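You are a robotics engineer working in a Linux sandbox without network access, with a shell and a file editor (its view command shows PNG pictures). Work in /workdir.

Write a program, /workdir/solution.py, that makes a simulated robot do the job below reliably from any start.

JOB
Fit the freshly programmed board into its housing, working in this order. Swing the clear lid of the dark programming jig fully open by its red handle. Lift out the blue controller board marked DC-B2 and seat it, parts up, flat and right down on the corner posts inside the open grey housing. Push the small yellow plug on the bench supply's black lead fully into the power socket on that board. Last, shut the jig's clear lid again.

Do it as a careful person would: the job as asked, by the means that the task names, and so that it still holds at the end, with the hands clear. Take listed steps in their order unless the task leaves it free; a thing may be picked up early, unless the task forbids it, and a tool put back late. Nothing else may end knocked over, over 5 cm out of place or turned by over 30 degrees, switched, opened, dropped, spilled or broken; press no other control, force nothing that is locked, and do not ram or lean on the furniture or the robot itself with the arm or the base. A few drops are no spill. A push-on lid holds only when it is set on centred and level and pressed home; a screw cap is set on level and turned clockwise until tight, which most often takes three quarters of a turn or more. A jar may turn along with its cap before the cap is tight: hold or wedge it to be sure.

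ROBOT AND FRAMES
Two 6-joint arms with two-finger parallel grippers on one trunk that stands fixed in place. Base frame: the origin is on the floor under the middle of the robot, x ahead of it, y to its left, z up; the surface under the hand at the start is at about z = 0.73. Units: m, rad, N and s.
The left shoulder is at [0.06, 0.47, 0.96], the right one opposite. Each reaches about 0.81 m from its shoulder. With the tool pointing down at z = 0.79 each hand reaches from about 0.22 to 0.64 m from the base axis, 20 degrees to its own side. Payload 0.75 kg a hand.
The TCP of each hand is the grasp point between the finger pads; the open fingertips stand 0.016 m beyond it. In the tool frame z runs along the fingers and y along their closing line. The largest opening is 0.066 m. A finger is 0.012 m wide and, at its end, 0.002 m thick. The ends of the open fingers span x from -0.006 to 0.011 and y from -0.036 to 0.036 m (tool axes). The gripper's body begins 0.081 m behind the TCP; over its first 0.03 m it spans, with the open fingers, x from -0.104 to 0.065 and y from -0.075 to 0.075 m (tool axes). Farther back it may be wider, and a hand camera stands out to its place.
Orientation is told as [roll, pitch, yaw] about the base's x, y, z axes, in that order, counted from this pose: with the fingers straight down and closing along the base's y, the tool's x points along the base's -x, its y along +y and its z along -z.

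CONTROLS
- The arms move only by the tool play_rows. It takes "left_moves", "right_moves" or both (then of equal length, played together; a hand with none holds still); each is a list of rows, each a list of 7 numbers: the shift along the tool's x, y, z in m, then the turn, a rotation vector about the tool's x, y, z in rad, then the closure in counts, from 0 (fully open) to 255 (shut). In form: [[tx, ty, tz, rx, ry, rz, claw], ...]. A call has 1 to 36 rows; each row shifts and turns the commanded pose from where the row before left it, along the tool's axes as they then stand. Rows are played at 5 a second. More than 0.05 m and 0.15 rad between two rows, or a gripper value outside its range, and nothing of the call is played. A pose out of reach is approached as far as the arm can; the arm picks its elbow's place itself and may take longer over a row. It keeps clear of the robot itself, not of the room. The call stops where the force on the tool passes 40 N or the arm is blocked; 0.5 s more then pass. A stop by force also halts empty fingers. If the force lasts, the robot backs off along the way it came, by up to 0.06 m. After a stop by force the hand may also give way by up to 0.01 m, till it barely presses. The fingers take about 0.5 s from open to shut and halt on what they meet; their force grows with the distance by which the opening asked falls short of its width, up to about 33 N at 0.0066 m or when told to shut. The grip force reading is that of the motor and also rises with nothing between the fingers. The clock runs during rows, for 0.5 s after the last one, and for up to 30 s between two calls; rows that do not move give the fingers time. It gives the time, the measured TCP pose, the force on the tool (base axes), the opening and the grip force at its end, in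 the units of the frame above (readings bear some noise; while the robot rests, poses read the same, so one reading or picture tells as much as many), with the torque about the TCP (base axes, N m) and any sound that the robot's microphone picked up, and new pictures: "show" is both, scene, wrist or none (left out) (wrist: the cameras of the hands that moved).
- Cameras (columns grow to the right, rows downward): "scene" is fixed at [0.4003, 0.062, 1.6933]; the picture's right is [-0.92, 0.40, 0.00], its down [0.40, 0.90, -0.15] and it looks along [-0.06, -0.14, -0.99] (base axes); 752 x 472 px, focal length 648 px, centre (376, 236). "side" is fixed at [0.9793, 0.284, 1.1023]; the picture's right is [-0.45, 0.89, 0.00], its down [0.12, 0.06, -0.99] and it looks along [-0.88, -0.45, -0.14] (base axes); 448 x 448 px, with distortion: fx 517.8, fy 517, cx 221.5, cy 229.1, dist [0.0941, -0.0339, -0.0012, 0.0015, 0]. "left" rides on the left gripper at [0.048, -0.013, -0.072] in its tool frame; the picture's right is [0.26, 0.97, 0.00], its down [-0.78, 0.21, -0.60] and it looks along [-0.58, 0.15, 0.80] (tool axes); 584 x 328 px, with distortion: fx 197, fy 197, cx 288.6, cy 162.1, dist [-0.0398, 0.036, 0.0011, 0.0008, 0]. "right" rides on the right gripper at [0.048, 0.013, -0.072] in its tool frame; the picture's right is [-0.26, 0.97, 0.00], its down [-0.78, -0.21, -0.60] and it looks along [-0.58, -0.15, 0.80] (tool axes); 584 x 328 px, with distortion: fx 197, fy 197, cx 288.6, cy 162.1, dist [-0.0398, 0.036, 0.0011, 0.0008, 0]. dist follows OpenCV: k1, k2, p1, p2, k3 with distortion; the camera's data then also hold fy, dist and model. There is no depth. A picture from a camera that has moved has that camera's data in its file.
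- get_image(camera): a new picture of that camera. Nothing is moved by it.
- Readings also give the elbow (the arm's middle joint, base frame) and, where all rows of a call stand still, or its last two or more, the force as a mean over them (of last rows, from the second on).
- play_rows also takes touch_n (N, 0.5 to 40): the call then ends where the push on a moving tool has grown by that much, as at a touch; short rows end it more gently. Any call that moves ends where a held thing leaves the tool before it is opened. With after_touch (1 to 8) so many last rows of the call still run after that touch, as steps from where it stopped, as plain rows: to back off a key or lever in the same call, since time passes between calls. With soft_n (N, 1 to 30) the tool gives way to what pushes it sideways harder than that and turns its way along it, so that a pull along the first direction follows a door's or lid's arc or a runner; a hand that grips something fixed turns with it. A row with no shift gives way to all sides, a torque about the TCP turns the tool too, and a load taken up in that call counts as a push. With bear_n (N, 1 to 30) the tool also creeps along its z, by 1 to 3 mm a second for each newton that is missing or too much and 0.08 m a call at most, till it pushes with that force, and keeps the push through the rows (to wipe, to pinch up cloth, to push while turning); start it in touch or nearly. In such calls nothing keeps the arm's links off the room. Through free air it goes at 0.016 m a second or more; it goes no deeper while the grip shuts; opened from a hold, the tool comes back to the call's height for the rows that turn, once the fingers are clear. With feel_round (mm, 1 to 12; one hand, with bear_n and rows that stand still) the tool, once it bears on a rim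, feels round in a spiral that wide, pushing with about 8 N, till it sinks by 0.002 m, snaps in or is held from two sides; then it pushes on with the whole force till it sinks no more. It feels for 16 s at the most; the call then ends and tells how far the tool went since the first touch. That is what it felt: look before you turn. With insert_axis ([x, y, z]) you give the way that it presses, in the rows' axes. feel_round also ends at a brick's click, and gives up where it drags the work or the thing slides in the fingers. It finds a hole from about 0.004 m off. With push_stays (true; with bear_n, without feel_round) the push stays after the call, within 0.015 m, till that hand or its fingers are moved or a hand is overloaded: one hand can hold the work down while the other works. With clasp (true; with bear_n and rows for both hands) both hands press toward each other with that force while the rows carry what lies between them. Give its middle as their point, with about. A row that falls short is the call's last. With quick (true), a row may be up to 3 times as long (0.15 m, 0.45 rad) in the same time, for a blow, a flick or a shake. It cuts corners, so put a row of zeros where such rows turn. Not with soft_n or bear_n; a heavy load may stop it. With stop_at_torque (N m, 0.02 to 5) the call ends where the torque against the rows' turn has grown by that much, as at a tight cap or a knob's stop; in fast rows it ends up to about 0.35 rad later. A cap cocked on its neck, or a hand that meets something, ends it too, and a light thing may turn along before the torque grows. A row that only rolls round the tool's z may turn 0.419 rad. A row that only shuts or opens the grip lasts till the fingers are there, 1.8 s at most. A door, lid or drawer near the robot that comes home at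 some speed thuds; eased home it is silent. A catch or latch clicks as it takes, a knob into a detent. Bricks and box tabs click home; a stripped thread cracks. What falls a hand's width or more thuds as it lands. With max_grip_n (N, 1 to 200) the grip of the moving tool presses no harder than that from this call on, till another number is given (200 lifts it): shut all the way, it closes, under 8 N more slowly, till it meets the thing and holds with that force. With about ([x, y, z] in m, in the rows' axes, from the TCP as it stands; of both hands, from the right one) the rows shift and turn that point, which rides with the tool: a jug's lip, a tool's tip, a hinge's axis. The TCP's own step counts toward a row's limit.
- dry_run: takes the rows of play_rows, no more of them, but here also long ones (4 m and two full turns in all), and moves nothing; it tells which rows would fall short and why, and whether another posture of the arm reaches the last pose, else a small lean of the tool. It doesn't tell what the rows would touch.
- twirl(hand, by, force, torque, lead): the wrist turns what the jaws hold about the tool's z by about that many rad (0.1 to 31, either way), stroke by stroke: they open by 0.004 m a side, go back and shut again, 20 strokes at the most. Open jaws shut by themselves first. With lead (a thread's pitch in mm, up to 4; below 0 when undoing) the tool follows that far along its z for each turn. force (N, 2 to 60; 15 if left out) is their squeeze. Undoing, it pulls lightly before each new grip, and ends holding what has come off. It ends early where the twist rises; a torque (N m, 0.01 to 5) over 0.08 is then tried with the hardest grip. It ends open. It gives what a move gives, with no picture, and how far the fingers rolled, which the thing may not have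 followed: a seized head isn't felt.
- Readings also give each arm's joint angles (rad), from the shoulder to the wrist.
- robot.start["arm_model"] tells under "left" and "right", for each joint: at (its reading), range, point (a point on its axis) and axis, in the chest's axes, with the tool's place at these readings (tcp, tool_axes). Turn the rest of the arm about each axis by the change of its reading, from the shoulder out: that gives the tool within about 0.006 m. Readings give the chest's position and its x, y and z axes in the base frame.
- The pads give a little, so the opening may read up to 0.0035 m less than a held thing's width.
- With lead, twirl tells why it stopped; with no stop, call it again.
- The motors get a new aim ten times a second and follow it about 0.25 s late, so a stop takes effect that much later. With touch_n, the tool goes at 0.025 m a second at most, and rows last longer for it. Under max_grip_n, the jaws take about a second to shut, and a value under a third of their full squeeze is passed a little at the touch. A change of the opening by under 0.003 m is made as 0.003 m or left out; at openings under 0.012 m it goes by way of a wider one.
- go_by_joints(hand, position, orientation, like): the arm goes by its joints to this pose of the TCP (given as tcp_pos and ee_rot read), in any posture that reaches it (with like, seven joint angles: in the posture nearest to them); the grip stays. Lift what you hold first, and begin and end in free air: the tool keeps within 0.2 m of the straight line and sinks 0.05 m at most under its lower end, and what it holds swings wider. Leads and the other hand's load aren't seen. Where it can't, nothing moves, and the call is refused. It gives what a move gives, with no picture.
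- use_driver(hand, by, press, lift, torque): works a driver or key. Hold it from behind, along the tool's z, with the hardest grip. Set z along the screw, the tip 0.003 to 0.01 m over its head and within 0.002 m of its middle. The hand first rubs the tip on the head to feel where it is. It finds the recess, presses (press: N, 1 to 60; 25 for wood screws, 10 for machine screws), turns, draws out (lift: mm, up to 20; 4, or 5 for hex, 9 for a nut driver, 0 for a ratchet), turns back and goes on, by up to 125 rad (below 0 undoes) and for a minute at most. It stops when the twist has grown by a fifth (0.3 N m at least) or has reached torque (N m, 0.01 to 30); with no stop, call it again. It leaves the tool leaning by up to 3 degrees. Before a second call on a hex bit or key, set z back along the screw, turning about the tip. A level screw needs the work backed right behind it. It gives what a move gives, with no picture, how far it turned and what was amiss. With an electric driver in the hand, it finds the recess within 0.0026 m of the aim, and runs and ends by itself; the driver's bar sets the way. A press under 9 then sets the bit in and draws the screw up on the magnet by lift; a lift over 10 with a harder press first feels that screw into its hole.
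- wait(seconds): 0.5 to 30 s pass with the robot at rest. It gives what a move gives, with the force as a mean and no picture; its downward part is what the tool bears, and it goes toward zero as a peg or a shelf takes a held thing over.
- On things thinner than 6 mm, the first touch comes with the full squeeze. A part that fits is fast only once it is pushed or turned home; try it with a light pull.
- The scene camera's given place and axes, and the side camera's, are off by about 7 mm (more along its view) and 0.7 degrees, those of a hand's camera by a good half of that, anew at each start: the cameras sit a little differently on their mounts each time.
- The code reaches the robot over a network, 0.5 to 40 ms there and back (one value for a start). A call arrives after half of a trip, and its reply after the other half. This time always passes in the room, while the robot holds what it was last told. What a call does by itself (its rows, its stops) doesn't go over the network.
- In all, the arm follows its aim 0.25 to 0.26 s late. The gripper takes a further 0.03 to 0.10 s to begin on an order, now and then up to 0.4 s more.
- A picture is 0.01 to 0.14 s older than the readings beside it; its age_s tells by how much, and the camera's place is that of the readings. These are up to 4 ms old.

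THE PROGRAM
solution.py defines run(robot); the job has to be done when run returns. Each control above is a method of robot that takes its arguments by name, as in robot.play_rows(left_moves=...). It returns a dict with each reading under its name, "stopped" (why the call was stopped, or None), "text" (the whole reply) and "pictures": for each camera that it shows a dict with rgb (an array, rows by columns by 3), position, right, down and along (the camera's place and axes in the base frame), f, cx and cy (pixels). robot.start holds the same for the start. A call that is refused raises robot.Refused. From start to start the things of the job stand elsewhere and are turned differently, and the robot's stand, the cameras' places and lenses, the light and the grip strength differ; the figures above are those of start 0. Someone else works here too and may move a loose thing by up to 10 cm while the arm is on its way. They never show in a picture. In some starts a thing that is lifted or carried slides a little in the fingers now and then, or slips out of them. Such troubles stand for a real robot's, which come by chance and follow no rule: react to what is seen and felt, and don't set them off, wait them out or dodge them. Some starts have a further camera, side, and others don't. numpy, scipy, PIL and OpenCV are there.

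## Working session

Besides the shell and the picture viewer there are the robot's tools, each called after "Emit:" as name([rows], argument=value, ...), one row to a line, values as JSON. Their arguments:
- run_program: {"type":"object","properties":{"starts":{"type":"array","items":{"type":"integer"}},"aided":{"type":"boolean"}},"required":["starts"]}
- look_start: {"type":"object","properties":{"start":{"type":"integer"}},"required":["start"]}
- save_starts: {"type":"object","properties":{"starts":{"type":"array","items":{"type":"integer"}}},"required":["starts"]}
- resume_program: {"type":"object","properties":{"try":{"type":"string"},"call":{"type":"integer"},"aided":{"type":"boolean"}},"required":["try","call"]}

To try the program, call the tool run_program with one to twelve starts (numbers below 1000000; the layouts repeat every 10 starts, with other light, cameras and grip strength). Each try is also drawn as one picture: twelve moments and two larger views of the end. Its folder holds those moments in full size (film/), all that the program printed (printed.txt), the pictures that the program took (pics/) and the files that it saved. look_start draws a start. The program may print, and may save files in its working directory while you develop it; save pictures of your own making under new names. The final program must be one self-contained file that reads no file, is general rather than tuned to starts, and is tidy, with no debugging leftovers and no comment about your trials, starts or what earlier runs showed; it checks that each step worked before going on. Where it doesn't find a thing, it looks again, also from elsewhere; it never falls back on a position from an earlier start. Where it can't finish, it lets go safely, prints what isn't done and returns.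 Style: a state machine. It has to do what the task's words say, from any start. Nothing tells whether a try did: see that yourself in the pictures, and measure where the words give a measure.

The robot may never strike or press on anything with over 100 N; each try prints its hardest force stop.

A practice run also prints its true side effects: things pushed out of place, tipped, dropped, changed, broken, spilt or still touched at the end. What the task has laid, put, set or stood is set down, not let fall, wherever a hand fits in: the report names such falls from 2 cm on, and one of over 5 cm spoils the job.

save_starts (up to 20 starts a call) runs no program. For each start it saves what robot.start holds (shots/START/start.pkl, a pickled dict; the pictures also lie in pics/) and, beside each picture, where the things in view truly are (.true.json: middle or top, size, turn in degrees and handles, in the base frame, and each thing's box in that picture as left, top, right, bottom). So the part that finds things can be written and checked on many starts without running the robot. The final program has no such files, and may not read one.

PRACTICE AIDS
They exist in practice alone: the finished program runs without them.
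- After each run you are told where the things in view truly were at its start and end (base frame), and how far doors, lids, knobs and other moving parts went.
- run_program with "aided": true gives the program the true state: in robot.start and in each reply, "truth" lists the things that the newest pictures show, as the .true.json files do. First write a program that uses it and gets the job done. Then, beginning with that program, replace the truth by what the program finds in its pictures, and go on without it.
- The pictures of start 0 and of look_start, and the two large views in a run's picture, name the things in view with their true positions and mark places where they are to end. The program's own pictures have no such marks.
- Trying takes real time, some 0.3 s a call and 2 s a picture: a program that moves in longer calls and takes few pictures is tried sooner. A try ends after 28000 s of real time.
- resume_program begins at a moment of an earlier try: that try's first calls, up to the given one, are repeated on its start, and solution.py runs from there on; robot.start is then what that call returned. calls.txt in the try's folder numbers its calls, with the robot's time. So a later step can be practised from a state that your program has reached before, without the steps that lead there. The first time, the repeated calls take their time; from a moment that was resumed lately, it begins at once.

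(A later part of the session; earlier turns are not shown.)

```bash
cd /workdir && cat src/20_vision.py src/30_models.py
```

```text
# ---------------------------------------------------------------- pictures

class View:
    """One picture with its lens and the camera's pose in the room."""

    def __init__(self, picture):
        self.rgb = np.asarray(picture["rgb"], np.float32)
        axes = np.array([picture["right"], picture["down"], picture["along"]], float).T
        self.pose = pose(square(axes), picture["position"])
        self.focal = np.array([picture["f"], picture.get("fy", picture["f"])], float)
        self.centre = np.array([picture["cx"], picture["cy"]], float)
        self.dist = np.array(picture.get("dist", np.zeros(5)), float)
        self.free = np.ones(self.rgb.shape[:2], np.float32)
        self.free[:2] = self.free[-2:] = self.free[:, :2] = self.free[:, -2:] = 0

    def project(self, points):
        """Pixels of points that are given in the camera's frame."""
        points = np.asarray(points, float)
        x, y = np.moveaxis(np.clip(points[..., :2] / np.maximum(points[..., 2:], 1e-4), -4, 4), -1, 0)
        k1, k2, p1, p2, k3 = self.dist
        r = np.minimum(x * x + y * y, 3.5)
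        gain = 1 + r * (k1 + r * (k2 + r * k3))
        bent = [x * gain + 2 * p1 * x * y + p2 * (r + 2 * x * x),
                y * gain + 2 * p2 * x * y + p1 * (r + 2 * y * y)]
        return np.stack(bent, -1) * self.focal + self.centre

    def ray(self, pixels):
        """Directions in the room in which these pixels look."""
        pixels = np.asarray(pixels, float)
        flat = (pixels - self.centre) / self.focal
        for _ in range(20):
            rays = np.concatenate([flat, np.ones(flat.shape[:-1] + (1,))], -1)
            flat = flat + 0.7 * (pixels - self.project(rays)) / self.focal
        return unit(rays) @ self.pose[:3, :3].T

    def pixels(self, points):
        """Pixels of points that are given in the room's frame."""
        return self.project(carry(inverse(self.pose), points))

    def meet(self, pixel, height):
        """The point at a height that a pixel looks at."""
        ray = self.ray(pixel)
        return self.pose[:3, 3] + ray * (height - self.pose[2, 3]) / min(ray[2], -0.02)

    def logs(self, blur=0.8):
        return np.log(cv2.GaussianBlur(self.rgb, (0, 0), blur) + 12)

    def cover(self, corners, margin=2):
        """Marks the hull of these points in the room as hiding what lies behind it."""
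        hull = cv2.convexHull(np.round(self.pixels(corners)).astype(np.int32))
        cv2.fillPoly(self.free, [hull], 0)
        cv2.polylines(self.free, [hull], True, 0, 2 * margin + 1)


def sample(image, pixels):
    """Values of an image at pixels of any array shape."""
    flat = np.asarray(pixels, np.float32).reshape(-1, 2)
    table = np.pad(flat, ((0, -len(flat) % 512), (0, 0))).reshape(-1, 512, 2)
    values = cv2.remap(image, table, None, cv2.INTER_LINEAR, borderMode=cv2.BORDER_REPLICATE)
    return values.reshape((-1,) + image.shape[2:])[:len(flat)].reshape(pixels.shape[:-1] + image.shape[2:])


class Shape:
    """A thing as the colour edges that it shows and the boxes that may hide them."""

    def __init__(self, spacing=0.003):
        self.spacing, self.rows, self.boxes, self.outline = spacing, [], [], []

    def edge(self, a, b, inward, tone, face=(0, 0, 0), width=0.0, outline=False):
        """Toward `inward` the colour changes by `tone`.

        With a width it is a stripe of that tone, or a round rod if it has no `inward`.
        """
        a, b = np.array(a, float), np.array(b, float)
        n = max(2, int(round(np.linalg.norm(b - a) / self.spacing)))
        for share in (np.arange(n) + 0.5) / n:
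            self.rows.append([*(a + share * (b - a)), *unit(b - a), *inward, *face, *tone, width])
        if outline:
            self.outline.append((a, b, np.array(inward, float), np.array(tone, float)))

    def rectangle(self, xs, ys, z, tone, trim=0.001, walls=False, sides="lrbf", **options):
        (x0, x1), (y0, y1) = xs, ys
        edges = {"l": ((x0, y0 + trim, z), (x0, y1 - trim, z), EX),
                 "r": ((x1, y0 + trim, z), (x1, y1 - trim, z), -EX),
                 "b": ((x0 + trim, y0, z), (x1 - trim, y0, z), EY),
                 "f": ((x0 + trim, y1, z), (x1 - trim, y1, z), -EY)}
        for a, b, inward in (edges[side] for side in sides):
            if walls:
                self.edge(a, b, inward + walls * UP, tone, -walls * inward, **options)
            else:
                self.edge(a, b, inward, tone, UP, **options)

    def box(self, xs, ys, zs):
        self.boxes.append(np.array([xs, ys, zs], float).T)

    def add(self, other, lift, gain=1.0):
        """Takes in another shape, raised by `lift`, whose colours show `gain` times weaker."""
        rise = UP * lift
        self.rows += [[*(row[:3] + rise), *row[3:12], *(gain * np.array(row[12:15])), row[15]] for row in other.rows]
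        self.outline += [(a + rise, b + rise, inward, gain * tone) for a, b, inward, tone in other.outline]
        self.boxes += [box + rise for box in other.boxes]
        return self

    def visible(self, view, M):
        """The rows that the camera sees with the shape at M in its frame."""
        rows = np.array(self.rows)
        sight = inverse(M)[:3, 3] - rows[:, :3]
        facing = np.sum(unit(sight) * rows[:, 9:12], 1)
        seen = (facing > 0.03) | ~rows[:, 9:12].any(1)
        for box in self.boxes:
            ends = (box[:, None] - rows[:, :3]) / np.where(abs(sight) < 1e-9, 1e-9, sight)
            enter, leave = ends.min(0).max(1), ends.max(0).min(1)
            seen &= (leave - np.maximum(enter, 0)) * np.linalg.norm(sight, axis=1) < 0.0007
        points = carry(M, rows[:, :3])
        return rows[seen & (points[:, 2] > 0.01) & (sample(view.free, view.project(points)) > 0.99)]


def edge_profiles(view, rows, M, reach):
    """How well each edge point matches the picture at offsets across the edge."""
    def seen_at(offset):
        return view.project(carry(M, rows[:, :3] + offset))

    pixels = seen_at(0)
    along = unit(seen_at(1e-4 * rows[:, 3:6]) - pixels)
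    across = along[:, ::-1] * [1, -1]
    rod = unit(np.cross(rows[:, 3:6], inverse(M)[:3, 3] - rows[:, :3]))
    inward = np.where(rows[:, 6:9].any(1, keepdims=True), rows[:, 6:9], rod)
    scale = np.sum((seen_at(1e-4 * inward) - pixels) * across, 1) / 1e-4
    across = across * np.where(scale < 0, -1, 1)[:, None]
    steps = np.arange(-reach - 13, reach + 14)
    line = pixels[:, None] + steps[:, None] * across[:, None]
    colours = sum(sample(view.rgb, line + k * along[:, None]) for k in (-1.2, 0, 1.2)) / 3
    mean = ndimage.gaussian_filter1d(colours, 4.0, 1) + 12
    change = 4 * ndimage.gaussian_filter1d(colours, 1.1, 1, order=1)
    stripe = np.clip(np.round(0.3 * rows[:, 15] * abs(scale)), 1, 7) * (rows[:, 15] > 0)
    for size in np.unique(stripe[stripe > 0]):
        bend = ndimage.gaussian_filter1d(colours[stripe == size], size + 0.2, 1, order=2, truncate=6)
        change[stripe == size] = -3 * (size + 0.2) ** 2 * bend
    match = np.einsum("nsc,nc->ns", change / mean, rows[:, 12:15]) * (sample(view.free, line) > 0.99)
    return pixels, across, match[:, 12:-12]


def edge_matches(view, shape, T, reach):
    """For each visible edge point: its place, the nearest matching edge and that one's strength."""
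    M = inverse(view.pose) @ T
    rows = shape.visible(view, M)
    if len(rows) < 4:
        return None
    pixels, across, match = edge_profiles(view, rows, M, reach)
    offsets = np.arange(-reach, reach + 1)
    left, middle, right = match[:, :-2], match[:, 1:-1], match[:, 2:]
    merit = np.tanh(0.5 * middle) * ((middle >= left) & (middle > right)) * np.exp(-0.3 * (offsets / reach) ** 2)
    best = np.arange(len(rows)), merit.argmax(1)
    bend = np.maximum(2 * middle[best] - left[best] - right[best], 1e-6)
    found = offsets[best[1]] + np.clip(0.5 * (right[best] - left[best]) / bend, -0.5, 0.5)
    strength = np.clip(1.5 * middle[best] - 0.5, 0, 1) * (merit[best] > 0)

    def misses(trial):
        seen = view.project(carry(inverse(view.pose) @ trial, rows[:, :3]))
        return found - np.sum((seen - pixels) * across, 1)

    return misses, strength


def track(views, shape, T, spread, reaches=(10, 6, 4, 3, 2), prior=None):
    """Fits the shape's pose to the edges in the pictures.

    `spread` gives the expected shift and turn from the prior, along the shape's own axes.
    Returns the pose and the share of the visible edge points that match.
    """
    prior = T if prior is None else prior
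    firm = 1 / np.asarray(spread, float) ** 2
    for reach in reaches:
        matches = [match for view in views if (match := edge_matches(view, shape, T, reach))]
        if not matches:
            return T, 0.0
        strength = np.concatenate([weights for _, weights in matches])
        for _ in range(3):
            miss, *nudged = (np.concatenate([misses(T @ pose(turn(e[3:]), e[:3])) for misses, _ in matches])
                             for e in 1e-5 * np.eye(7, 6, -1))
            J = (miss - np.array(nudged)).T / 1e-5
            weight = strength / (1 + (miss / (0.3 * reach)) ** 2) ** 2 / (0.5 + 0.3 * reach) ** 2
            off = inverse(T) @ prior
            pull = np.r_[off[:3, 3], turn_vector(off[:3, :3])]
            step = np.linalg.solve(J.T * weight @ J + np.diag(firm), J.T @ (weight * miss) + firm * pull)
            T = T @ pose(turn(step[3:]), step[:3])
    return T, float(np.sum(strength * np.exp(-0.5 * (miss / 1.2) ** 2)) / max(len(miss), 30))


def search(view, shape, middle, reach, yaws, keep=5, cell=0.0025):
    """Level poses around `middle` at which the shape's outline best matches the picture."""
    size = max(np.abs(np.r_[a[:2], b[:2]]).max() for a, b, _, _ in shape.outline)
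    inner, border = int(reach / cell), int(size / cell) + 2
    axis = np.arange(-inner - border, inner + border + 1) * cell
    plane = grid(axis, axis, [0]).reshape(len(axis), -1, 3)
    logs, found = view.logs(), []
    for yaw in yaws:
        frame = level(middle, yaw)
        total, length, planes = 0.0, 0, {}
        for a, b, inward, tone in shape.outline:
            if a[2] not in planes:
                pixels = view.pixels(carry(frame, plane + UP * a[2]))
                planes[a[2]] = sample(logs, pixels), sample(view.free, pixels) > 0.99
            colours, free = planes[a[2]]
            k = int(abs(inward[1]) > abs(inward[0]))
            tones = colours @ tone.astype(np.float32) * np.float32(np.sign(inward[k]))
            change = np.clip(np.roll(tones, -1, k) - np.roll(tones, 1, k), 0, 1)
            change *= np.roll(free, -1, k) & np.roll(free, 1, k)
            n = max(1, int(np.linalg.norm(b - a) / cell))
            change = ndimage.uniform_filter1d(ndimage.maximum_filter1d(change, 2, k), n, 1 - k)
            i, j = border + np.round((a + b)[:2] / 2 / cell).astype(int)
            total = total + n * change[i:i + 2 * inner + 1, j:j + 2 * inner + 1]
            length += n
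        total = ndimage.gaussian_filter(total / length, 0.7)
        peaks = np.argwhere(total == ndimage.maximum_filter(total, 9))
        for i, j in peaks[np.argsort(-total[tuple(peaks.T)])[:keep]]:
            found.append((total[i, j], level(carry(frame, [(i - inner) * cell, (j - inner) * cell, 0]), yaw)))
    best = []
    for _, T in sorted(found, key=lambda item: -item[0]):
        if len(best) < keep and all(np.linalg.norm(T[:3, 3] - B[:3, 3]) > 0.012
                                    or abs(wrap(yaw_of(T) - yaw_of(B))) > 12 * DEG for B in best):
            best.append(T)
    return best


def find(view, shape, guess, reach, turns, spread, least):
    """The best match of a shape near a guess, also turned by these degrees, or None."""
    best, match = track([view], shape, guess, spread, (14, 10, 6, 4, 3, 2))
    if match < 0.75:
        cell, bar = 0.0025 if reach < 0.08 else 0.004, match + 0.1 * (match >= least)
        for T in search(view, shape, guess[:3, 3], reach, yaw_of(guess) + np.array(turns) * DEG, cell=cell):
            T, score = track([view], shape, T, spread, (8, 5, 4, 3, 2))
            if score > max(match, bar):
                best, match = T, score
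    return best if match >= least else None


def reddest(view, choices):
    """Which of several sets of points lies on red best, and how red it is."""
    red = np.clip(view.logs(1.5) @ np.float32([1, -1.3, 0.3]) - 0.25, 0, 0.7) * view.free
    redness = sample(red, view.pixels(choices)).mean(1)
    return redness.argmax(), redness.max()


def yellow_spots(view, height):
    """Places at a height that show a small patch of a deeper yellow than the bench's."""
    logs = view.logs(0.9)
    red, yellow = logs[..., 0] - logs[..., 1], logs[..., 1] - logs[..., 2]
    deep = yellow > np.percentile(yellow[view.free > 0], 90) + 0.2
    deep &= (red < 0.6 * yellow) & (red > 0.05 * yellow) & (view.free > 0)
    labels, count = ndimage.label(ndimage.binary_dilation(deep, iterations=2))
    spots = []
    for label in range(1, count + 1):
        pixels = np.argwhere(deep & (labels == label))[:, ::-1]
        place = view.meet(pixels.mean(0), height)
        sight = carry(inverse(view.pose), place)
        area = len(pixels) * sight[2] ** 3 / np.linalg.norm(sight) / view.focal.prod()
        if 12e-6 < area < 650e-6:
            spots.append(place)
    return spots


def clutter(view, middle):
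    """1 where the picture shows something else than the bare bench around a place on it."""
    logs = view.logs(0.6)
    light, yellow = logs.mean(2), logs[..., 1] - logs[..., 2]
    around = view.pixels(middle + grid(*[np.linspace(-0.07, 0.07, 15)] * 2, [0]))
    bench = sample(yellow, around) >= np.percentile(sample(yellow, around), 60)
    other = light < np.median(sample(light, around)[bench]) - 0.55
    other |= yellow < 0.45 * np.median(sample(yellow, around)[bench])
    return cv2.GaussianBlur(ndimage.binary_dilation(other | (view.free < 1)).astype(np.float32), (0, 0), 1)


def surroundings(views):
    """Points around the plug, from its frame, at which all views show something else than the bench."""
    points = grid(*[np.arange(-0.06, 0.06, 0.002)] * 2, np.arange(-0.012, 0.06, 0.002))
    points = points[(np.hypot(points[:, 0], points[:, 1]) > 0.011) | (points[:, 2] > 0.018)]
    for view, plug in views:
        points = points[sample(clutter(view, carry(plug, FOOT)), view.pixels(carry(plug, points))) > 0.4]
    return points

# ---------------------------------------------------------------- what the things look like

LIGHTER = np.array([1.0, 1.0, 1.0]) / 3
BLUER = np.array([-0.75, -0.25, 1.0])
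GREENER = np.array([-0.4, 1.0, -0.6])
REDDER = np.array([1.0, -0.8, -0.2])
YELLOWER = np.array([0.2, 0.8, -1.0])

# The board's frame lies on its top face: x toward the socket's end, y toward the lettering.
SOCKET = np.array([0.030, -0.002, 0.0105])
# The jig's frame lies on the table under the board: x along the hinge, y toward the handle.
JIG_TOP, NEST = 0.0705, 0.089
HINGE = np.array([0.0, -0.0806, 0.112])
HANDLE = np.array([0.0, 0.056, 0.1425])
LID_OPEN = 95
# The middle line of the handle's arch, from the middle of its bar.
ARCH = np.array([(x, 0, np.interp(abs(x), [0, 0.012, 0.022, 0.030, 0.035, 0.0395],
                                  [0, -0.0005, -0.002, -0.0053, -0.0115, -0.0275]))
                 for x in (-0.039, -0.037, -0.035, -0.03, -0.022, -0.012, 0, 0.012, 0.022, 0.03, 0.035, 0.037, 0.039)])
# The housing's frame lies on the table under its middle, x along its length.
RIM, SEAT = 0.032, 0.013
# The plug's frame lies on its axis where it is pinched, z toward the lead; its body as (z, radius).
PLUG_PROFILE = [(-0.021, 0.0048), (-0.019, 0.0065), (0.005, 0.0065), (0.015, 0.0039)]
FOOT = np.array([0, 0, -0.021])

# Boxes that the hands keep clear of, as ranges along x, y and z of the thing's frame.
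JIG_SOLIDS = [((-0.1, 0.1), (-0.1, 0.1), (0, JIG_TOP)), ((-0.095, 0.095), (-0.095, -0.07), (0, 0.118)),
              ((-0.078, -0.065), (0.054, 0.066), (0, 0.108)), ((0.065, 0.078), (0.054, 0.066), (0, 0.108))]
LID_SOLIDS = [((-0.08, 0.08), (-0.08, 0.07), (0.09, 0.116)), ((-0.045, 0.045), (0.05, 0.062), (0.11, 0.148))]
WALLS = [((-0.065, -0.0618), (-0.05, 0.05), (0, RIM)), ((0.0618, 0.065), (-0.05, 0.05), (0, RIM)),
         ((-0.065, 0.065), (-0.05, -0.0468), (0, RIM)), ((-0.065, 0.065), (0.0468, 0.05), (0, RIM))]
BOARD_CORNERS = grid([-0.05, 0.05], [-0.035, 0.035], [-0.002, 0])


def lid_pose(jig, angle):
    """Where the frame of the shut lid, which is that of the jig, has got to at an angle in degrees."""
    return jig @ swing(HINGE, EX * angle * DEG)


def finger_points(points, side, opening):
    return np.asarray(points, float) * [1, side, 1] + EY * side * opening / 2


def finger_shape(opening):
    """The outline of the fingertips in the tool's frame."""
    shape = Shape(0.0012)
    near, far = np.array([0.008, 0.0007, 0.016]), np.array([-0.001, 0, 0.015])
    for side in (-1, 1):
        for a, b, inward in ((near, near + 0.03 * np.array([0.22, 0.40, -1]), (-1, -1, -1)),
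                             (far, far + 0.03 * np.array([-0.37, 0.10, -1]), (1, 1, 0)),
                             (near, far, (0, 1, -1))):
            shape.edge(*finger_points([a, b], side, opening), finger_points(inward, side, 0), -5 * LIGHTER)
    return shape


def finger_hulls(opening):
    """Convex pieces that together hold the fingers, in the tool's frame."""
    blade = [(0.008, 0, 0.016), (0.008, 0.001, 0.016), (-0.001, 0, 0.015),
             (0.021, 0.025, -0.045), (0.021, 0.005, -0.045), (-0.024, 0.005, -0.045), (-0.024, 0.025, -0.045)]
    root = [(0.020, 0.005, -0.040), (0.020, 0.030, -0.038), (0.020, 0.041, -0.046), (0.015, 0.045, -0.07),
            (0.015, 0.005, -0.07), (-0.024, 0.005, -0.045), (-0.024, 0.045, -0.07), (-0.024, 0.005, -0.07)]
    return [finger_points(piece, side, opening) for side in (-1, 1) for piece in (blade, root)]


def finger_cloud(openings):
    """Points on the outside of the fingers at these openings, in the tool's frame."""
    blade = [(x0 + share * x1, 0.001 + 0.024 * share, 0.016 - 0.061 * share)
             for share in np.linspace(0, 1, 9) for x0, x1 in ((0.008, 0.013), (0.0035, -0.005), (-0.001, -0.023))]
    return np.vstack([finger_points(blade, side, opening) for side in (-1, 1) for opening in openings])


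def finger_depth(points, opening):
    """How deep points in the tool's frame lie in the way of the fingers, as they come and then shut."""
    x, y, back = points[:, 0], abs(points[:, 1]), 0.016 - points[:, 2]
    inner = np.where(back < 0.022, 0.008, opening / 2)
    return np.min([back, 0.008 + 0.22 * back - x, x + 0.001 + 0.37 * back,
                   y - inner, opening / 2 + 0.001 + 0.4 * back - y], 0)


# Points on the gripper's body and camera, in the tool's frame.
GRIPPER_CLOUD = np.vstack([grid([-0.025, 0.025], np.linspace(-0.075, 0.075, 9), [-0.081, -0.111]),
                           grid([-0.104, -0.08, -0.055], np.linspace(-0.03, 0.03, 4), [-0.081, -0.111]),
                           grid([0.045, 0.065], np.linspace(-0.035, 0.035, 4), [-0.075, -0.105])])


def block(shape, xs, ys, zs, tone):
    """A box of one tone: its foot where a wall faces the camera, its top edge elsewhere."""
    shape.rectangle(xs, ys, zs[0], tone, walls=1)
    shape.rectangle(xs, ys, zs[1], tone, walls=-1)
    shape.box(xs, ys, zs)


def board_shape(socket=True):
    shape = Shape(0.002)
    for z, walls in ((-0.0016, 1), (0, -1)):
        shape.rectangle((-0.05, 0.05), (-0.035, 0.035), z, 3 * BLUER, 0.002, walls, "lrf", outline=not z)
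    shape.edge((-0.034, -0.0255, 0), (0.034, -0.0255, 0), UP - EY, 3 * GREENER, EY)
    shape.rectangle((-0.035, 0.035), (-0.0335, -0.0255), 0.0098, 4 * GREENER, outline=True, sides="lrb")
    shape.edge((-0.034, -0.0255, 0.0098), (0.034, -0.0255, 0.0098), -EY, 4 * LIGHTER, UP, outline=True)
    shape.box((-0.035, 0.035), (-0.0335, -0.0255), (0, 0.0098))
    if socket:
        shape.spacing = 0.0012
        x, y, z = SOCKET
        block(shape, (x - 0.0065, x + 0.0065), (y - 0.0065, y + 0.0065), (0, z), -2 * BLUER - 2 * LIGHTER)
        for angle in np.arange(8) * np.pi / 4:
            out, side = turn(UP * angle)[:, :2].T
            shape.edge(SOCKET + 0.0045 * out - 0.001 * side, SOCKET + 0.0045 * out + 0.001 * side,
                       -out, 2 * LIGHTER, UP)
    return shape


def guides(shape, z, tone):
    """The tops of the four angles that hold the board's corners."""
    for x in (-1, 1):
        for y in (-1, 1):
            shape.edge((0.054 * x, 0.026 * y, z), (0.054 * x, 0.040 * y, z), EX, tone, UP, 0.004)
            shape.edge((0.041 * x, 0.0393 * y, z), (0.055 * x, 0.0393 * y, z), EY, tone, UP, 0.004)


class HandleShape(Shape):
    """The red arch as a string of beads, whose outline depends on the view."""

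    RADIUS = 0.0048

    def __init__(self):
        super().__init__()
        self.beads = np.vstack([np.linspace(a, b, int(np.linalg.norm(b - a) / 0.0015) + 1, endpoint=False)
                                for a, b in zip(ARCH, ARCH[1:])])

    def visible(self, view, M):
        eye, angles = inverse(M)[:3, 3], np.arange(24)[:, None, None] * np.pi / 12
        sight = unit(self.beads - eye)
        side = unit(np.cross(sight, EY))
        out = np.cos(angles) * side + np.sin(angles) * np.cross(sight, side)
        points, along = (self.beads + self.RADIUS * out).reshape(-1, 3), np.cross(sight, out).reshape(-1, 3)
        gaps = np.linalg.norm(np.cross(unit(points - eye)[:, None], self.beads - eye), axis=2)
        rim = (gaps.min(1) > 0.99 * self.RADIUS) & (points[:, 2] > ARCH[0, 2] + 0.003)
        self.rows = [[*point, *tangent, *-normal, 0, 0, 0, *(2 * REDDER), 0]
                     for point, tangent, normal in zip(points[rim], along[rim], out.reshape(-1, 3)[rim])]
        return super().visible(view, M)


def jig_shape(shut):
    shape = Shape(0.005)
    xs, ys = (-0.099, 0.099), (-0.099, 0.0795)
    shape.rectangle((-0.095, 0.095), (-0.094, 0.075), 0.005, 3 * BLUER, 0.006, 1, "lrb")
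    shape.rectangle(xs, ys, JIG_TOP, 2.5 * BLUER, 0.006, -1, "lrb", outline=True)
    shape.rectangle(xs, ys, JIG_TOP, 2 * BLUER - LIGHTER, 0.006, 0, "f", outline=True)
    shape.box(xs, ys, (0.02, JIG_TOP))
    shape.spacing = 0.003
    for x in (-0.0715, 0.0715):
        shape.rectangle((x - 0.006, x + 0.006), (0.054, 0.066), 0.1075, 4 * LIGHTER)
    guides(shape, 0.093, 4 * LIGHTER)
    if shut:
        shape.add(board_shape(socket=False), NEST, 2.2)
        shape.edge(HANDLE - 0.03 * EX, HANDLE + 0.03 * EX, (0, 0, 0), 1.5 * REDDER, width=0.01)
        for side in (-1, 1):
            shape.outline += 2 * [(HANDLE + [-0.04, 0.005 * side, 0], HANDLE + [0.04, 0.005 * side, 0],
                                   -side * EY, 2 * REDDER)]
    return shape


def housing_shape(empty):
    shape = Shape(0.003)
    xs, ys = (-0.065, 0.065), (-0.05, 0.05)
    shape.rectangle(xs, ys, 0.0025, 3 * BLUER, 0.003, 1, outline=True)
    shape.rectangle(xs, ys, RIM, 3 * BLUER, 0.003, -1, outline=True)
    shape.rectangle((-0.0618, 0.0618), (-0.0468, 0.0468), RIM, -4 * LIGHTER, 0.003, outline=True)
    guides(shape, 0.0168, 6 * LIGHTER)
    if empty:
        shape.rectangle((-0.0383, 0.0383), (-0.022, 0.022), 0.0106, 6 * LIGHTER, 0.002)
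    for wall in WALLS:
        shape.box(*wall)
    return shape


def seated_shape():
    """The board as far as the housing's walls let it be seen."""
    shape = board_shape()
    for xs, ys, _ in WALLS:
        shape.box(xs, ys, (-SEAT, RIM - SEAT + 0.002))
    return shape


class PlugShape(Shape):
    """The plug's round yellow body, whose outline depends on the view."""

    def __init__(self):
        super().__init__(0.0012)
        angles = np.arange(16) * np.pi / 8
        self.skin = np.array([(r * np.cos(a), r * np.sin(a), z) for z, r in PLUG_PROFILE for a in angles])

    def visible(self, view, M):
        seen = carry(M, self.skin)
        flat = (seen[:, :2] / np.maximum(seen[:, 2:], 1e-3)).astype(np.float32)
        corners = self.skin[cv2.convexHull(flat, returnPoints=False).ravel()]
        self.rows = []
        for a, b in zip(corners, np.roll(corners, 1, 0)):
            self.edge(a, b, unit(self.skin.mean(0) - (a + b) / 2), 3 * YELLOWER)
        return super().visible(view, M)
```

```bash
cd /workdir && cat dev/build.sh dev/tail.py dev/exp.py dev/s.sh dev/d.sh dev/ov.sh dev/ld.py dev/sub.py; ls runs | tail -30; nproc
```

```text
#!/bin/bash
# build.sh final | build.sh '{"stop":..., "resume":...}'
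cd /workdir
if [ "$1" = final ]; then cat src/*.py > solution.py; else
cat src/*.py dev/exp.py dev/tail.py > solution.py
python3 - "$1" <<'P'
import json,sys
c=dict(log=True,states="start survey open_lid check_open find_board take_board seat_board refind_housing put_board_back check_board find_plug take_plug aim_plug refind_socket push_plug check_plug shut_lid check_shut finish give_up exp exp2".split()); c.update(json.loads(sys.argv[1] or '{}')); json.dump(c,open('dev/cfg.json','w'))
P
fi
python3 -m py_compile solution.py

# ================= dev harness
import pickle, os, time, traceback, json
np.set_printoptions(precision=1,suppress=True,linewidth=200)
exec(open('/workdir/dev/draw.py').read())
def tilt_of(T): return np.arccos(np.clip(T[2, 2], -1, 1))
_F=open('dbg.txt','w'); _S=dict(n=0,truth={},pics=0,t0=time.time())
def dbg(*a): print(*a,file=_F,flush=True)
class _Rob:
    def __init__(s,r): s.r=r; s.start=r.start; s.Refused=r.Refused; s.log=[]; s.up(r.start)
    def up(s,r):
        for t in r.get('truth') or []:
            if 'centre' in t: _S['truth'][t['name']]=t
    def __getattr__(s,k):
        def f(**kw):
            r=getattr(s.r,k)(**kw); _S['n']+=1; s.up(r); s.log.append((_S['n'],k,kw,r))
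            ex=[(x,r[x]) for x in r if not x.startswith(('left','right','chest','stopped','text','clock','truth','pictures','stops so','taken'))]
            if r.get('stopped') or ex: dbg('  !',_S['n'],k,r.get('stopped'),ex)
            if k=='get_image' and r.get('truth'): dbg('   T',_tr(r['truth']))
            return r
        return f
def _tr(T):
    o=[]
    for t in T:
        n={'programming jig lid':'lid','controller board':'brd','controller housing':'hou','supply lead plug':'plg','programming jig':'jig'}.get(t['name'])
        if n=='lid': o.append(f"lid {t['now']}")
        elif n and 'centre' in t: o.append(f"{n} {','.join(str(int(round(1e3*c))) for c in t['centre'])} y{t['yaw']:.0f} t{t['tilt']}")
    return ' | '.join(sorted(o))
def _jig(T): return f"{T[:3,3]*1e3} y{yaw_of(T)/DEG:.1f} t{tilt_of(T)/DEG:.1f}"
_follow=Hand.follow
def _f(s,poses,force=None,**k):
    free=force is None; r=_follow(s,poses,force,**k); d=poses[-1][:3,3]-s.place; a=np.linalg.norm(turn_vector(poses[-1][:3,:3]@s.pose[:3,:3].T))
    dbg(_S['n'],s.name[0],'at',s.place*1e3,'miss',d*1e3,f'{a/DEG:.1f}','' if free else f'F{np.array(force,float)} read {np.array(s.reply[s.name+"_wrist_force"])}',f'w{s.opening*1e3:.1f}'); return r
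Hand.follow=_f
_grip=Hand.grip
def _g(s,*a,**k): r=_grip(s,*a,**k); dbg(_S['n'],s.name[0],'grip',a,f'w{s.opening*1e3:.1f}',s.reply[s.name+'_grip_force']); return r
Hand.grip=_g
_agree=Hand.agree
def _a(s,*a,**k): r=_agree(s,*a,**k); dbg('   agree',s.name[0],_jig(r),'twist',turn_vector(s.twist)/DEG,'shift',s.shift*1e3); return r
Hand.agree=_a
_VI=View.__init__; _views=[]
def _vi(s,p): _VI(s,p); s.n=_S['n']; s.fits={}; _views.append(s)
View.__init__=_vi
_track=track
def track(views,shape,*a,**k):
    T,m=_track(views,shape,*a,**k)
    for v in views:
        if m>=v.fits.get(id(shape),(0,0,-1))[2] or len(views)>1: v.fits[id(shape)]=(shape,inverse(v.pose)@T,m,v.free.copy()>0)
    return T,m
def _flush():
    os.makedirs('ov',exist_ok=True)
    for v in _views:
        try: save(f'ov/{v.n:03d}.jpg',overlay(v,[(f[0],f[1],f[3]) for f in v.fits.values()],1.5,text=f'{v.n} '+' '.join(f'{f[2]:.2f}' for f in v.fits.values())))
        except Exception as e: dbg('ov',e)
    dbg('scores',*[f'{v.n}:'+'/'.join(f'{f[2]:.2f}' for f in v.fits.values()) for v in _views if v.fits]); _views.clear()
def run(robot):
    rob=_Rob(robot); cfg=json.load(open('/workdir/dev/cfg.json')); state=cfg.get('state') or 'start'
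    if cfg.get('resume'):
        job,state,_S['n']=pickle.load(open(cfg['resume'],'rb')); old=job; rob.start=dict(old['start'],**robot.start); job=Job(rob)
        for h,d in zip(job.hands,old['hands']): h.__dict__.update(d)
        job.__dict__.update({k:(job.hands[v[1]] if isinstance(v,tuple) and v[:1]==('hand',) else v) for k,v in old['job'].items()}); state=cfg.get('state') or state
    else: job=Job(rob)
    _e=job.easiest
    def _ez(c,t):
        t0=time.time(); r=_e(c,t); dbg('   choice',r and [getattr(x,'name',x) for x in r],r and f'{t(*r):.2f}',f'{time.time()-t0:.1f}s'); return r
    job.easiest=_ez
    def wrap_(name):
        f=getattr(job,name)
        def g():
            keep={k:(('hand',job.hands.index(v)) if isinstance(v,Hand) else v) for k,v in job.__dict__.items() if k not in('robot','hands','shapes','plug_views') and not callable(v) and not isinstance(v,View)}
            pickle.dump((dict(start={k:v for k,v in rob.start.items() if k!='pictures'},job=keep,hands=[{k:v for k,v in h.__dict__.items() if k not in('robot','chain','other')} for h in job.hands]),name,_S['n']),open(f'st_{_S["n"]}_{name}.pkl','wb'))
            dbg('==',name,_S['n'],f'lid {job.lid:.0f}'); _S.setdefault('seq',[]).append(f"{name}@{_S['n']}")
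            if name==cfg.get('stop'): raise KeyboardInterrupt
            return f()
        setattr(job,name,g)
    for name in cfg['states']:
        if hasattr(job,name): wrap_(name)
    try: job.run(state)
    except KeyboardInterrupt: pass
    except Exception: dbg(traceback.format_exc()); print(traceback.format_exc()[-500:])
    try:
        rob.get_image(camera='scene'); T=_S['truth']; b,p,h=(T[k] for k in('controller board','supply lead plug','controller housing'))
        B=level(np.array(b['centre']),(b['yaw']+180)*DEG); H=level(np.array(h['centre']),h['yaw']*DEG)
        dbg('END board',carry(inverse(H),b['centre'])*1e3,'t',b['tilt'],'plug',(carry(inverse(B),p['centre'])-[.03,-.002,0])*1e3,'t',p['tilt'],'done',job.done,f"{time.time()-_S['t0']:.0f}s")
    except Exception as e: dbg('END ?',e)
    dbg('SEQ',*_S.get('seq',[])); _flush()
    if cfg.get('log'): pickle.dump(dict(start=robot.start,log=rob.log),open('log.pkl','wb'))

_wp = Job.watch_plug
def _wp2(s, *a):
    r = _wp(s, *a); T = _S['truth']
    try:
        b = T['controller board']; B = level(np.array(b['centre']) - UP * .004, (b['yaw'] + 180) * DEG); P = inverse(s.seat()) @ s.hand.pose @ s.held
        e = P[:3, :3].T @ (carry(P, [0, 0, -.003]) - carry(inverse(B), T['supply lead plug']['centre']))
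        dbg('   plugerr', e * 1e3, 'foot', (carry(P, FOOT) - SOCKET) * 1e3, f"tilt {tilt_of(P)/DEG:.0f}/{T['supply lead plug']['tilt']} held", (inverse(s.pinched) @ s.held)[:3, 3] * 1e3)
    except Exception as ex: dbg('   plugerr', ex)
    return r
Job.watch_plug = _wp2
_sh = Job.sits_home
def _sh2(offs):
    o = np.mean(offs, 0); dbg('   sits', o.mean(0) * 1e3, f'zmax {o[:,2].max()*1e3:.1f} xymax {abs(o[:,:2]).max()*1e3:.1f}', len(offs)); return _sh(offs)
Job.sits_home = staticmethod(_sh2)
#!/bin/bash
# s.sh prefix : summary of all runs with that number
for d in /workdir/runs/$1_*; do echo "## $(basename $d)"; grep '^SEQ' $d/dbg.txt | sed 's/SEQ start@0 survey@0 //; s/_lid/L/g; s/_board/B/g; s/_plug/P/g; s/check/ck/g'; grep '^END\|Error' $d/dbg.txt | sed 's/  */ /g'; grep '^  !' $d/dbg.txt | sed "s/  ! //; s/play_rows //; s/None \[('heard', //; s/)\]//; s/stopped in row [0-9]* //; s/; the commanded.*//; s/the force on the tool passed its limit at //; s/(the readings.*//" | tr '\n' ';' | cut -c1-400; echo; done
#!/bin/bash
# d.sh run [from-regex] [to-regex] [cols] : short dbg
sed -n "/${2:-.}/,/${3:-^scores}/p" /workdir/runs/$1/dbg.txt | sed 's/np.float64//g; s/\[ */[/g; s/  */ /g; s/-0\. /0 /g; s/\([0-9]\)\. /\1 /g; s/\([0-9]\)\.\]/\1]/g' | awk '/^ T /{n=split(substr($0,4),a," \\| "); o=""; for(i=1;i<=n;i++){k=substr(a[i],1,3); if(L[k]!=a[i]){o=o" | "a[i]; L[k]=a[i]}}; if(o!="")print " T"o; next} /grip \(0.066,\)/{next} {print}' | cut -c1-${4:-130}
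#!/bin/bash
# ov.sh run cols scale n...
r=$1; c=$2; s=$3; shift 3; f=""; for n in "$@"; do f="$f /workdir/runs/$r/ov/$(printf %03d $n).jpg"; done
[ -z "$f" ] && f=$(ls /workdir/runs/$r/ov/*.jpg)
python3 /workdir/dev/mont.py /workdir/view/a.png $c $s $f
import glob,pickle,json,sys
for _f in sorted(glob.glob('/workdir/src/*.py')): exec(compile(open(_f).read(),_f,'exec'))
np.set_printoptions(precision=4,suppress=True,linewidth=200)
def tilt_of(T): return np.arccos(np.clip(T[2, 2], -1, 1))
def rpose(r,h): return pose(Rotation.from_euler('xyz',r[h+'_ee_rot']).as_matrix()@np.diag([-1.,1,-1]),r[h+'_tcp_pos'])
def save(f,img): cv2.imwrite(f,np.clip(img,0,255).astype(np.uint8)[...,::-1])
def tile(I,cols):
    h=max(i.shape[0] for i in I); w=max(i.shape[1] for i in I); I=[np.pad(i,((0,h-i.shape[0]),(0,w-i.shape[1]),(0,0))) for i in I]
    while len(I)%cols: I.append(0*I[0])
    return np.vstack([np.hstack(I[i:i+cols]) for i in range(0,len(I),cols)])
exec(open('/workdir/dev/draw.py').read())
def rect(V,M,z,xs,ys,res,g=0.7,step=0.01):
    X,Y=np.meshgrid(np.arange(xs[0],xs[1],res),np.arange(ys[1],ys[0],-res))
    im=(255*(np.clip(sample(V.rgb,V.project(carry(M,np.stack([X,Y,0*X+z],-1)))),0,255)/255)**g).astype(np.uint8)
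    for x in np.arange(-30,31)*step:
        for y in np.arange(-30,31)*step: cv2.drawMarker(im,(int(round((x-xs[0])/res)),int(round((ys[1]-y)/res))),(255,0,0) if abs(x*y)>1e-9 else (255,255,0),cv2.MARKER_CROSS,5)
    return im
def truth(s):
    T={}
    for f in glob.glob(f'/workdir/shots/{s}/pics/*.true.json'):
        for t in json.load(open(f))['things']:
            if 'centre' in t: T[t['name']]=t
    return T
def shot(s): return pickle.load(open(f'/workdir/shots/{s}/start.pkl','rb'))
def wrist(r,h,C):
    V=View(r['pictures'][h]); V.pose=rpose(r,h)@C
    for hull in finger_hulls(r[h+'_width']): V.cover(carry(rpose(r,h),hull))
    return V
def calib(r,h):
    V=View(r['pictures'][h]); C=inverse(rpose(r,h))@V.pose; V.pose=np.eye(4)
    return inverse(track([V],finger_shape(r[h+'_width']),inverse(C),[.005]*3+[.004]*3,(20,14,10,6,4,3,2))[0])
def runlog(run):
    """call number -> last readings merged with that call's pictures"""
    d=pickle.load(open(f'/workdir/runs/{run}/log.pkl','rb')); last=d["start"]; out={0:last}
    for n,k,kw,r in d['log']:
        last=dict(last,**r); out[n]=last
    return out
def bundle(sh,views,fixed=lambda r:False,sig=3.0,reaches=(7,5,4,3,3),minn=8):
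    R0=np.array(sh.rows); key=lambda r:(tuple(np.round(r[:3]-(r[:3]@r[3:6])*r[3:6],5)),tuple(np.round(r[3:15],2)))
    keys=list(dict.fromkeys(key(r) for r in R0)); g=np.array([keys.index(key(r)) for r in R0]); nE=len(keys)
    s=np.array([0.02 if fixed(R0[list(g).index(i)]) else sig for i in range(nE)]).repeat(3)
    X=np.zeros((nE,3)); Ms=[M for V,M in views]
    tagged=Shape(); tagged.boxes=sh.boxes; tagged.rows=np.c_[R0,g]
    for reach in reaches:
        A=[];b=[];W=[];G=[];Q=[]
        for vi,(V,_) in enumerate(views):
            M=Ms[vi]; rows=tagged.visible(V,M).copy()
            if not len(rows): continue
            gi=rows[:,16].astype(int); rows[:,:3]+=X[gi]*1e-3
            px,ac,m=edge_profiles(V,rows,M,reach); mid=m[:,1:-1]; k=mid.argmax(1); n=np.arange(len(k))
            l,c,r=m[n,k],m[n,k+1],m[n,k+2]; f=k-reach+np.clip(.5*(r-l)/np.maximum(2*c-l-r,1e-6),-.5,.5)
            Jr=np.zeros((len(k),3*nE+6*len(views)))
            for j,e in enumerate(np.eye(3)): Jr[n,3*gi+j]=np.sum((V.project(carry(M,rows[:,:3]+1e-4*e))-px)*ac,1)*10
            for j,e in enumerate(1e-5*np.eye(6)): Jr[:,3*nE+6*vi+j]=np.sum((V.project(carry(M@pose(turn(e[3:]),e[:3]),rows[:,:3]))-px)*ac,1)*100
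            A.append(Jr);b.append(f);W.append(np.clip(1.5*c-.5,0,1)*(c>=l)*(c>=r));G.append(gi);Q.append(c)
        A=np.vstack(A);b=np.concatenate(b);W=np.concatenate(W);G=np.concatenate(G);Q=np.concatenate(Q); w=W/(1+(b/reach*2)**2)
        P=np.r_[1/s**2,np.tile([1/20**2]*3+[1/50**2]*3,len(views))]*3; x0=np.r_[X.ravel(),np.zeros(6*len(views))]
        for _ in range(5):
            x=np.linalg.solve(A.T*w@A+np.diag(P),A.T@(w*b)-P*x0); e=b-A@x; w=W/(1+(e/(.25*reach))**2)**2
        X+=x[:3*nE].reshape(-1,3)
        for vi in range(len(views)): d=x[3*nE+6*vi:][:6]*1e-3; Ms[vi]=Ms[vi]@pose(turn(d[3:]),d[:3])
    for i,k in enumerate(keys):
        m=G==i
        if m.sum()>=minn: print((np.array(k[0])*1e3).round(1),'xyz'[np.argmax(np.abs(k[1][:3]))],'->',(np.array(k[0])*1e3+X[i]).round(1),int((W[m]>.3).sum()),'/',m.sum(),'r',np.median(Q[m]).round(1),'mad',np.median(abs(e[m])).round(2))
    return Ms
def sub(f,*pairs):
    f='/workdir/'+f; s=open(f).read()
    for a,b in pairs:
        assert s.count(a)==1,(f,s.count(a),a[:70])
        s=s.replace(a,b)
    open(f,'w').write(s)
005_start0
005_start1
006_start3
007_start0
008_start0
009_start0
010_start0
011_start0
012_start11
012_start23
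013_start0
014_start0
015_start0
016_start0
017_start0
018_start0
019_start0
020_start1
020_start2
020_start3
020_start4
020_start5
020_start6
020_start7
020_start8
020_start9
021_start33
021_start35
021_start36
021_start41
2
```

```bash
cd /workdir && dev/d.sh 021_start36 '== open_lid' '== take_board' 150; dev/d.sh 021_start36 '== shut_lid' '== finish' 150
```

```text
== open_lid 4 lid 0
 choice ['right', 1, 52] 2.12 1.0s
 choice [-100, 60] 5.73 0.2s
5 l at [513.7 85.5 923.3] miss [3.9 2.8 6.7] 1.1 w66.0
 T | brd 555,39,823 y-135 t0 | hou 446,-120,746 y-135 t0 | jig 562,32,788 y-135 t0 | lid -0.0 | plg 558,-238,748 y-11 t0
 agree l [567 38.8 730 ] y45.0 t0.0 twist [-4.9 1.7 5.3] shift [11.2 -2.2 3.3]
7 l grip (0,) w0.0 25.3
8 l at [501.2 149 873.4] miss [4.3 2 2 ] 0.6 w0.0
9 l at [534.5 106.6 822.8] miss [0.8 1.8 0.6] 0.3 w0.0
10 l at [535.7 110.1 823 ] miss [-0.4 -1.7 0.4] 0.2 w0.0
11 l at [536.9 105.1 823.2] miss [-1.6 3.3 -11.8] 1.2 F[0 0 -1] read [-7.3 4.7 15.3] w0.0
12 l at [535.4 104.7 822.8] miss [1.5 0.4 0.4] 1.4 F[0 0 -8] read [1.6 -0.2 16.9] w0.0
13 r at [469.3 23.4 945.9] miss [3.2 0.1 8.3] 1.2 w66.0
14 r grip (0.034,) w34.0 0.0
 agree r [527.4 78.4 872.5] y45.0 t0.0 twist [0.5 0.2 -0.3] shift [2.9 12.3 17 ]
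16 r at [491.3 44.9 909.3] miss [1.5 -1.1 4.1] 0.2 w34.0
 agree r [527.4 78.4 872.5] y45.0 t0.0 twist [1.3 0.8 0.4] shift [4.3 10.3 14.3]
18 r at [502.6 55 893.5] miss [0.5 -0.9 -0.6] 0.4 w34.0
 agree r [527.4 78.4 872.5] y45.0 t0.0 twist [1.8 1.1 0.8] shift [2.4 8.8 11.6]
20 r at [513.4 65.2 873.1] miss [-0.1 -0.9 -0.6] 0.1 w34.0
21 r grip (0,) w9.2 33.0
22 r at [513.4 65.4 872.6] miss [0.3 -0.4 0.3] 0.3 F[0 0 4] read [-0.3 -1.5 -13.7] w9.2
23 r at [513.5 65.4 872.8] miss [0.2 -0.4 0.1] 0.7 F[0 0 5.5] read [8.7 12.3 -15.1] w9.2
24 r at [513.9 65.5 873.2] miss [-0.2 -0.5 -0.3] 0.7 F[0 0 7] read [-0.6 -1.9 -18.7] w9.2
25 r at [514.6 66.1 874.6] miss [-0.9 -1.1 -1.7] 0.9 F[0 0 8.5] read [-3.4 -6.6 -15.2] w9.2
26 r at [517.3 67 882 ] miss [-3.6 -2 -9.1] 1.8 F[0 0 10] read [3.7 2.4 -15.7] w9.2
27 r at [519.4 67.7 885.6] miss [-5.7 -2.7 -12.7] 2.3 F[0 0 11.5] read [3 0.5 -18.5] w9.2
28 r at [521.5 61.6 911.8] miss [10.1 -6.1 9.2] 1.2 F[0.4 -0.4 0.8] read [-1.6 9.1 -7.7] w8.8
29 r at [532.8 49.6 941.3] miss [5.8 -5.1 3.3] 1.2 F[0.5 -0.5 0.7] read [-1.5 8.4 -8.5] w8.8
30 r at [549.8 33 964.4] miss [5.4 -5.8 4 ] 2.4 F[0.6 -0.6 0.5] read [3 13.8 -6.7] w8.8
31 r at [572.5 10.6 980.8] miss [3.6 -3.9 3.3] 2.4 F[0.7 -0.7 0.3] read [-21.9 -8.4 0.3] w8.8
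32 r at [597 -13.9 987.7] miss [4.1 -4.1 3.4] 2.2 F[0.7 -0.7 0.1] read [-18.4 -2.4 0.5] w9.2
33 r at [626.2 -43.1 984 ] miss [-0.2 0.2 4.2] 2.5 F[0.7 -0.7 -0.1] read [-2.1 3.8 3.6] w9.9
 ! 34 play_rows stopped in row 7 (right hand): the force on the tool passed its limit at 40 N (the readings are from after the stop); the commanded po
34 r at [628.1 -44.8 983.6] miss [15.3 -15.5 -5.1] 1.6 F[0.7 -0.7 -0.3] read [21.3 5.8 4.3] w9.5
35 l at [535 104.9 822.8] miss [0.3 -0.2 -0.1] 2.0 F[0 0 -8] read [-3 1.4 15.9] w0.0
 ! 36 play_rows stopped in row 6 (right hand): the force on the tool passed its limit at 40 N (the readings are from after the stop); the commanded po
36 r at [628.4 -44.8 983.8] miss [15.4 -15.2 -5.3] 3.3 F[0.7 -0.7 -0.3] read [3.8 -1.2 2 ] w9.5
37 l at [534.9 107.2 822.6] miss [0.5 -2.3 0.1] 2.0 F[0 0 -8] read [-2.1 0.9 16.5] w0.0
 ! 38 play_rows stopped in row 5 (right hand): the force on the tool passed its limit at 40 N (the readings are from after the stop); the commanded po
38 r at [629.5 -44.8 983.8] miss [14.3 -15.1 -5.3] 3.8 F[0.7 -0.7 -0.3] read [19.3 5.4 3.5] w9.5
39 l at [535.1 108.4 822.9] miss [0.3 -1.2 -0.5] 2.1 F[0 0 -8] read [8.6 -5.6 13.6] w0.0
 ! 40 play_rows stopped in row 6 (right hand): the force on the tool passed its limit at 40 N (the readings are from after the stop); the commanded po
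40 r at [630.2 -44.7 983.8] miss [14.3 -14.7 -5.1] 2.9 F[0.7 -0.7 -0.3] read [21.3 6.6 3.4] w9.5
41 l at [535 109.2 822.7] miss [-0.1 -0.9 0 ] 2.3 F[0 0 -8] read [0.3 1.3 17.2] w0.0
 ! 42 play_rows stopped in row 5 (right hand): the force on the tool passed its limit at 40 N (the readings are from after the stop); the commanded po
42 r at [632 -44.3 985.4] miss [12.9 -14.7 -6.6] 3.5 F[0.7 -0.7 -0.3] read [20.6 7.2 3.4] w9.5
43 l at [535.9 111.6 823 ] miss [-0.5 -2.4 -0.4] 1.9 F[0 0 -8] read [1 -1.4 16.4] w0.0
 ! 44 play_rows stopped in row 6 (right hand): the force on the tool passed its limit at 40 N (the readings are from after the stop); the commanded po
44 r at [633.9 -44.3 984.3] miss [11.9 -14 -5.1] 2.7 F[0.7 -0.7 -0.3] read [21.3 7.2 3.6] w9.5
45 l at [536.7 113.9 822.7] miss [-0.4 -2.2 0.2] 2.1 F[0 0 -8] read [-5.3 2.8 17.6] w0.0
46 r at [638 -43.5 948.8] miss [9 -13.8 30.8] 3.1 F[0.7 -0.7 -0.3] read [13 16.8 -8.6] w9.5
 ! 47 play_rows stopped in row 6 (right hand): the force on the tool passed its limit at 40 N (the readings are from after the stop); the commanded po
47 r at [641.7 -52 988 ] miss [0.4 4.4 -40.9] 2.3 F[0.7 -0.7 -0.3] read [10.2 2.8 0.8] w9.5
48 l at [524.9 129.3 774.2] miss [6.2 -8.2 23.4] 3.8 F[0 0 -8] read [-0.6 -0.8 3.3] w0.0
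49 r at [645.6 -57.9 986.5] miss [2.6 -0.8 -1.2] 1.8 F[0.7 -0.7 -0.3] read [16.8 12.8 -12 ] w9.5
50 r at [650.8 -62.1 997.7] miss [0.1 -1.1 -13.7] 2.2 F[0.7 -0.7 -0.3] read [24 14.9 2.9] w9.5
52 r grip (0.034,) w34.0 1.3
53 r at [640 -121.5 1030.9] miss [0.2 0.9 5.7] 1.2 w33.7
54 l grip (0,) w0.0 25.7
55 l at [500 167.5 826.3] miss [-1 -0.3 -1 ] 0.7 w0.0
== check_open 55 lid 95
56 l at [309 363 1074.5] miss [1 -3 -4.5] 1.5 w0.0
58 r at [308.4 -362.5 1079.2] miss [1.6 2.5 -9.2] 2.1 w33.7
 T | brd 569,20,824 y-135 t0 | lid 94.7
== take_board 61 lid 95
== shut_lid 158 lid 95
159 r at [305.5 -359.5 1072.5] miss [4.5 -0.5 -2.5] 1.5 w65.6
 T | brd 445,-119,747 y-134 t0 | lid 94.7 | plg 467,-99,772 y-55 t0
 choice ['right', 1, 52] 2.51 1.0s
161 r at [657.3 -179.7 999.4] miss [3.7 0.3 4.9] 0.8 w65.6
162 r grip (0.034,) w33.7 0.1
 T | hou 445,-120,746 y-135 t0 | jig 577,11,788 y-136 t0
 agree r [667.8 -70 975.4] y44.2 t95.0 twist [0.8 1 -0.8] shift [19.1 -17.7 7.4]
164 r at [659 -131.9 986.6] miss [-1.8 0.2 3.2] 0.6 w33.7
 agree r [667.8 -70 975.4] y44.2 t95.0 twist [0.3 0 -1.4] shift [14.2 -13.9 5.4]
166 r at [655.7 -107.7 982.4] miss [-0.4 -0.1 0.2] 0.3 w33.7
 agree r [667.8 -70 975.4] y44.2 t95.0 twist [0 -1 -1.7] shift [15.3 -8.8 5 ]
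168 r at [653.1 -83.8 975.1] miss [0.3 -0.2 0.4] 0.2 w33.7
169 r grip (0,) w13.3 33.2
170 r at [620.9 -48.2 981 ] miss [4.3 -5.5 2.9] 2.2 F[-0.7 0.7 0 ] read [24.4 10 -1.5] w9.5
171 r at [588.6 -16.1 967.8] miss [5.8 -4.8 6.1] 1.1 F[-0.7 0.7 -0.3] read [24.4 11.1 -3.6] w8.2
172 r at [560 12.2 939 ] miss [5.8 -4.9 9.7] 1.3 F[-0.5 0.6 -0.6] read [11.9 8.8 2 ] w7.5
173 r at [544.7 27.1 908 ] miss [-0.9 1.7 1.9] 0.9 F[-0.3 0.4 -0.9] read [-1.9 -6.5 5.3] w7.1
174 r at [536.8 34.6 871.7] miss [-1.7 2.4 2.6] 1.9 F[-0.2 0.2 -1 ] read [2.1 -2.9 5.8] w7.1
175 r at [536.8 34.9 867.8] miss [-1 0.7 -2.6] 0.4 F[-0.1 0.1 -1 ] read [1.7 0.7 8.4] w7.1
176 r at [537.3 34.2 866.8] miss [-1.3 1.5 -5.5] 0.3 F[-0.1 0.1 -1 ] read [-2 -5.8 11.5] w7.1
177 r at [537.6 34.2 866.1] miss [-0.3 0 0.7] 0.5 F[0 0 -4] read [-3.5 -4.4 10.2] w7.1
178 r at [537.6 33.8 866.1] miss [-0.3 0.4 0.7] 0.9 F[0 0 -8] read [10.5 9.7 17.7] w7.1
 ! 179 play_rows None [('heard', 'click')]
179 r at [536.3 33.5 862.3] miss [1 0.7 4.5] 1.3 F[0 0 -12] read [7.3 8.5 19.4] w7.1
181 r grip (0.034,) w34.0 0.0
182 r at [505.6 0.9 912.9] miss [0.6 0.2 1.7] 0.6 w34.0
== check_shut 182 lid 0
183 r at [308.1 -358.8 1076.4] miss [1.9 -1.2 -6.4] 2.1 w34.0
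 T | lid -0.0
== finish 185 lid 0
```

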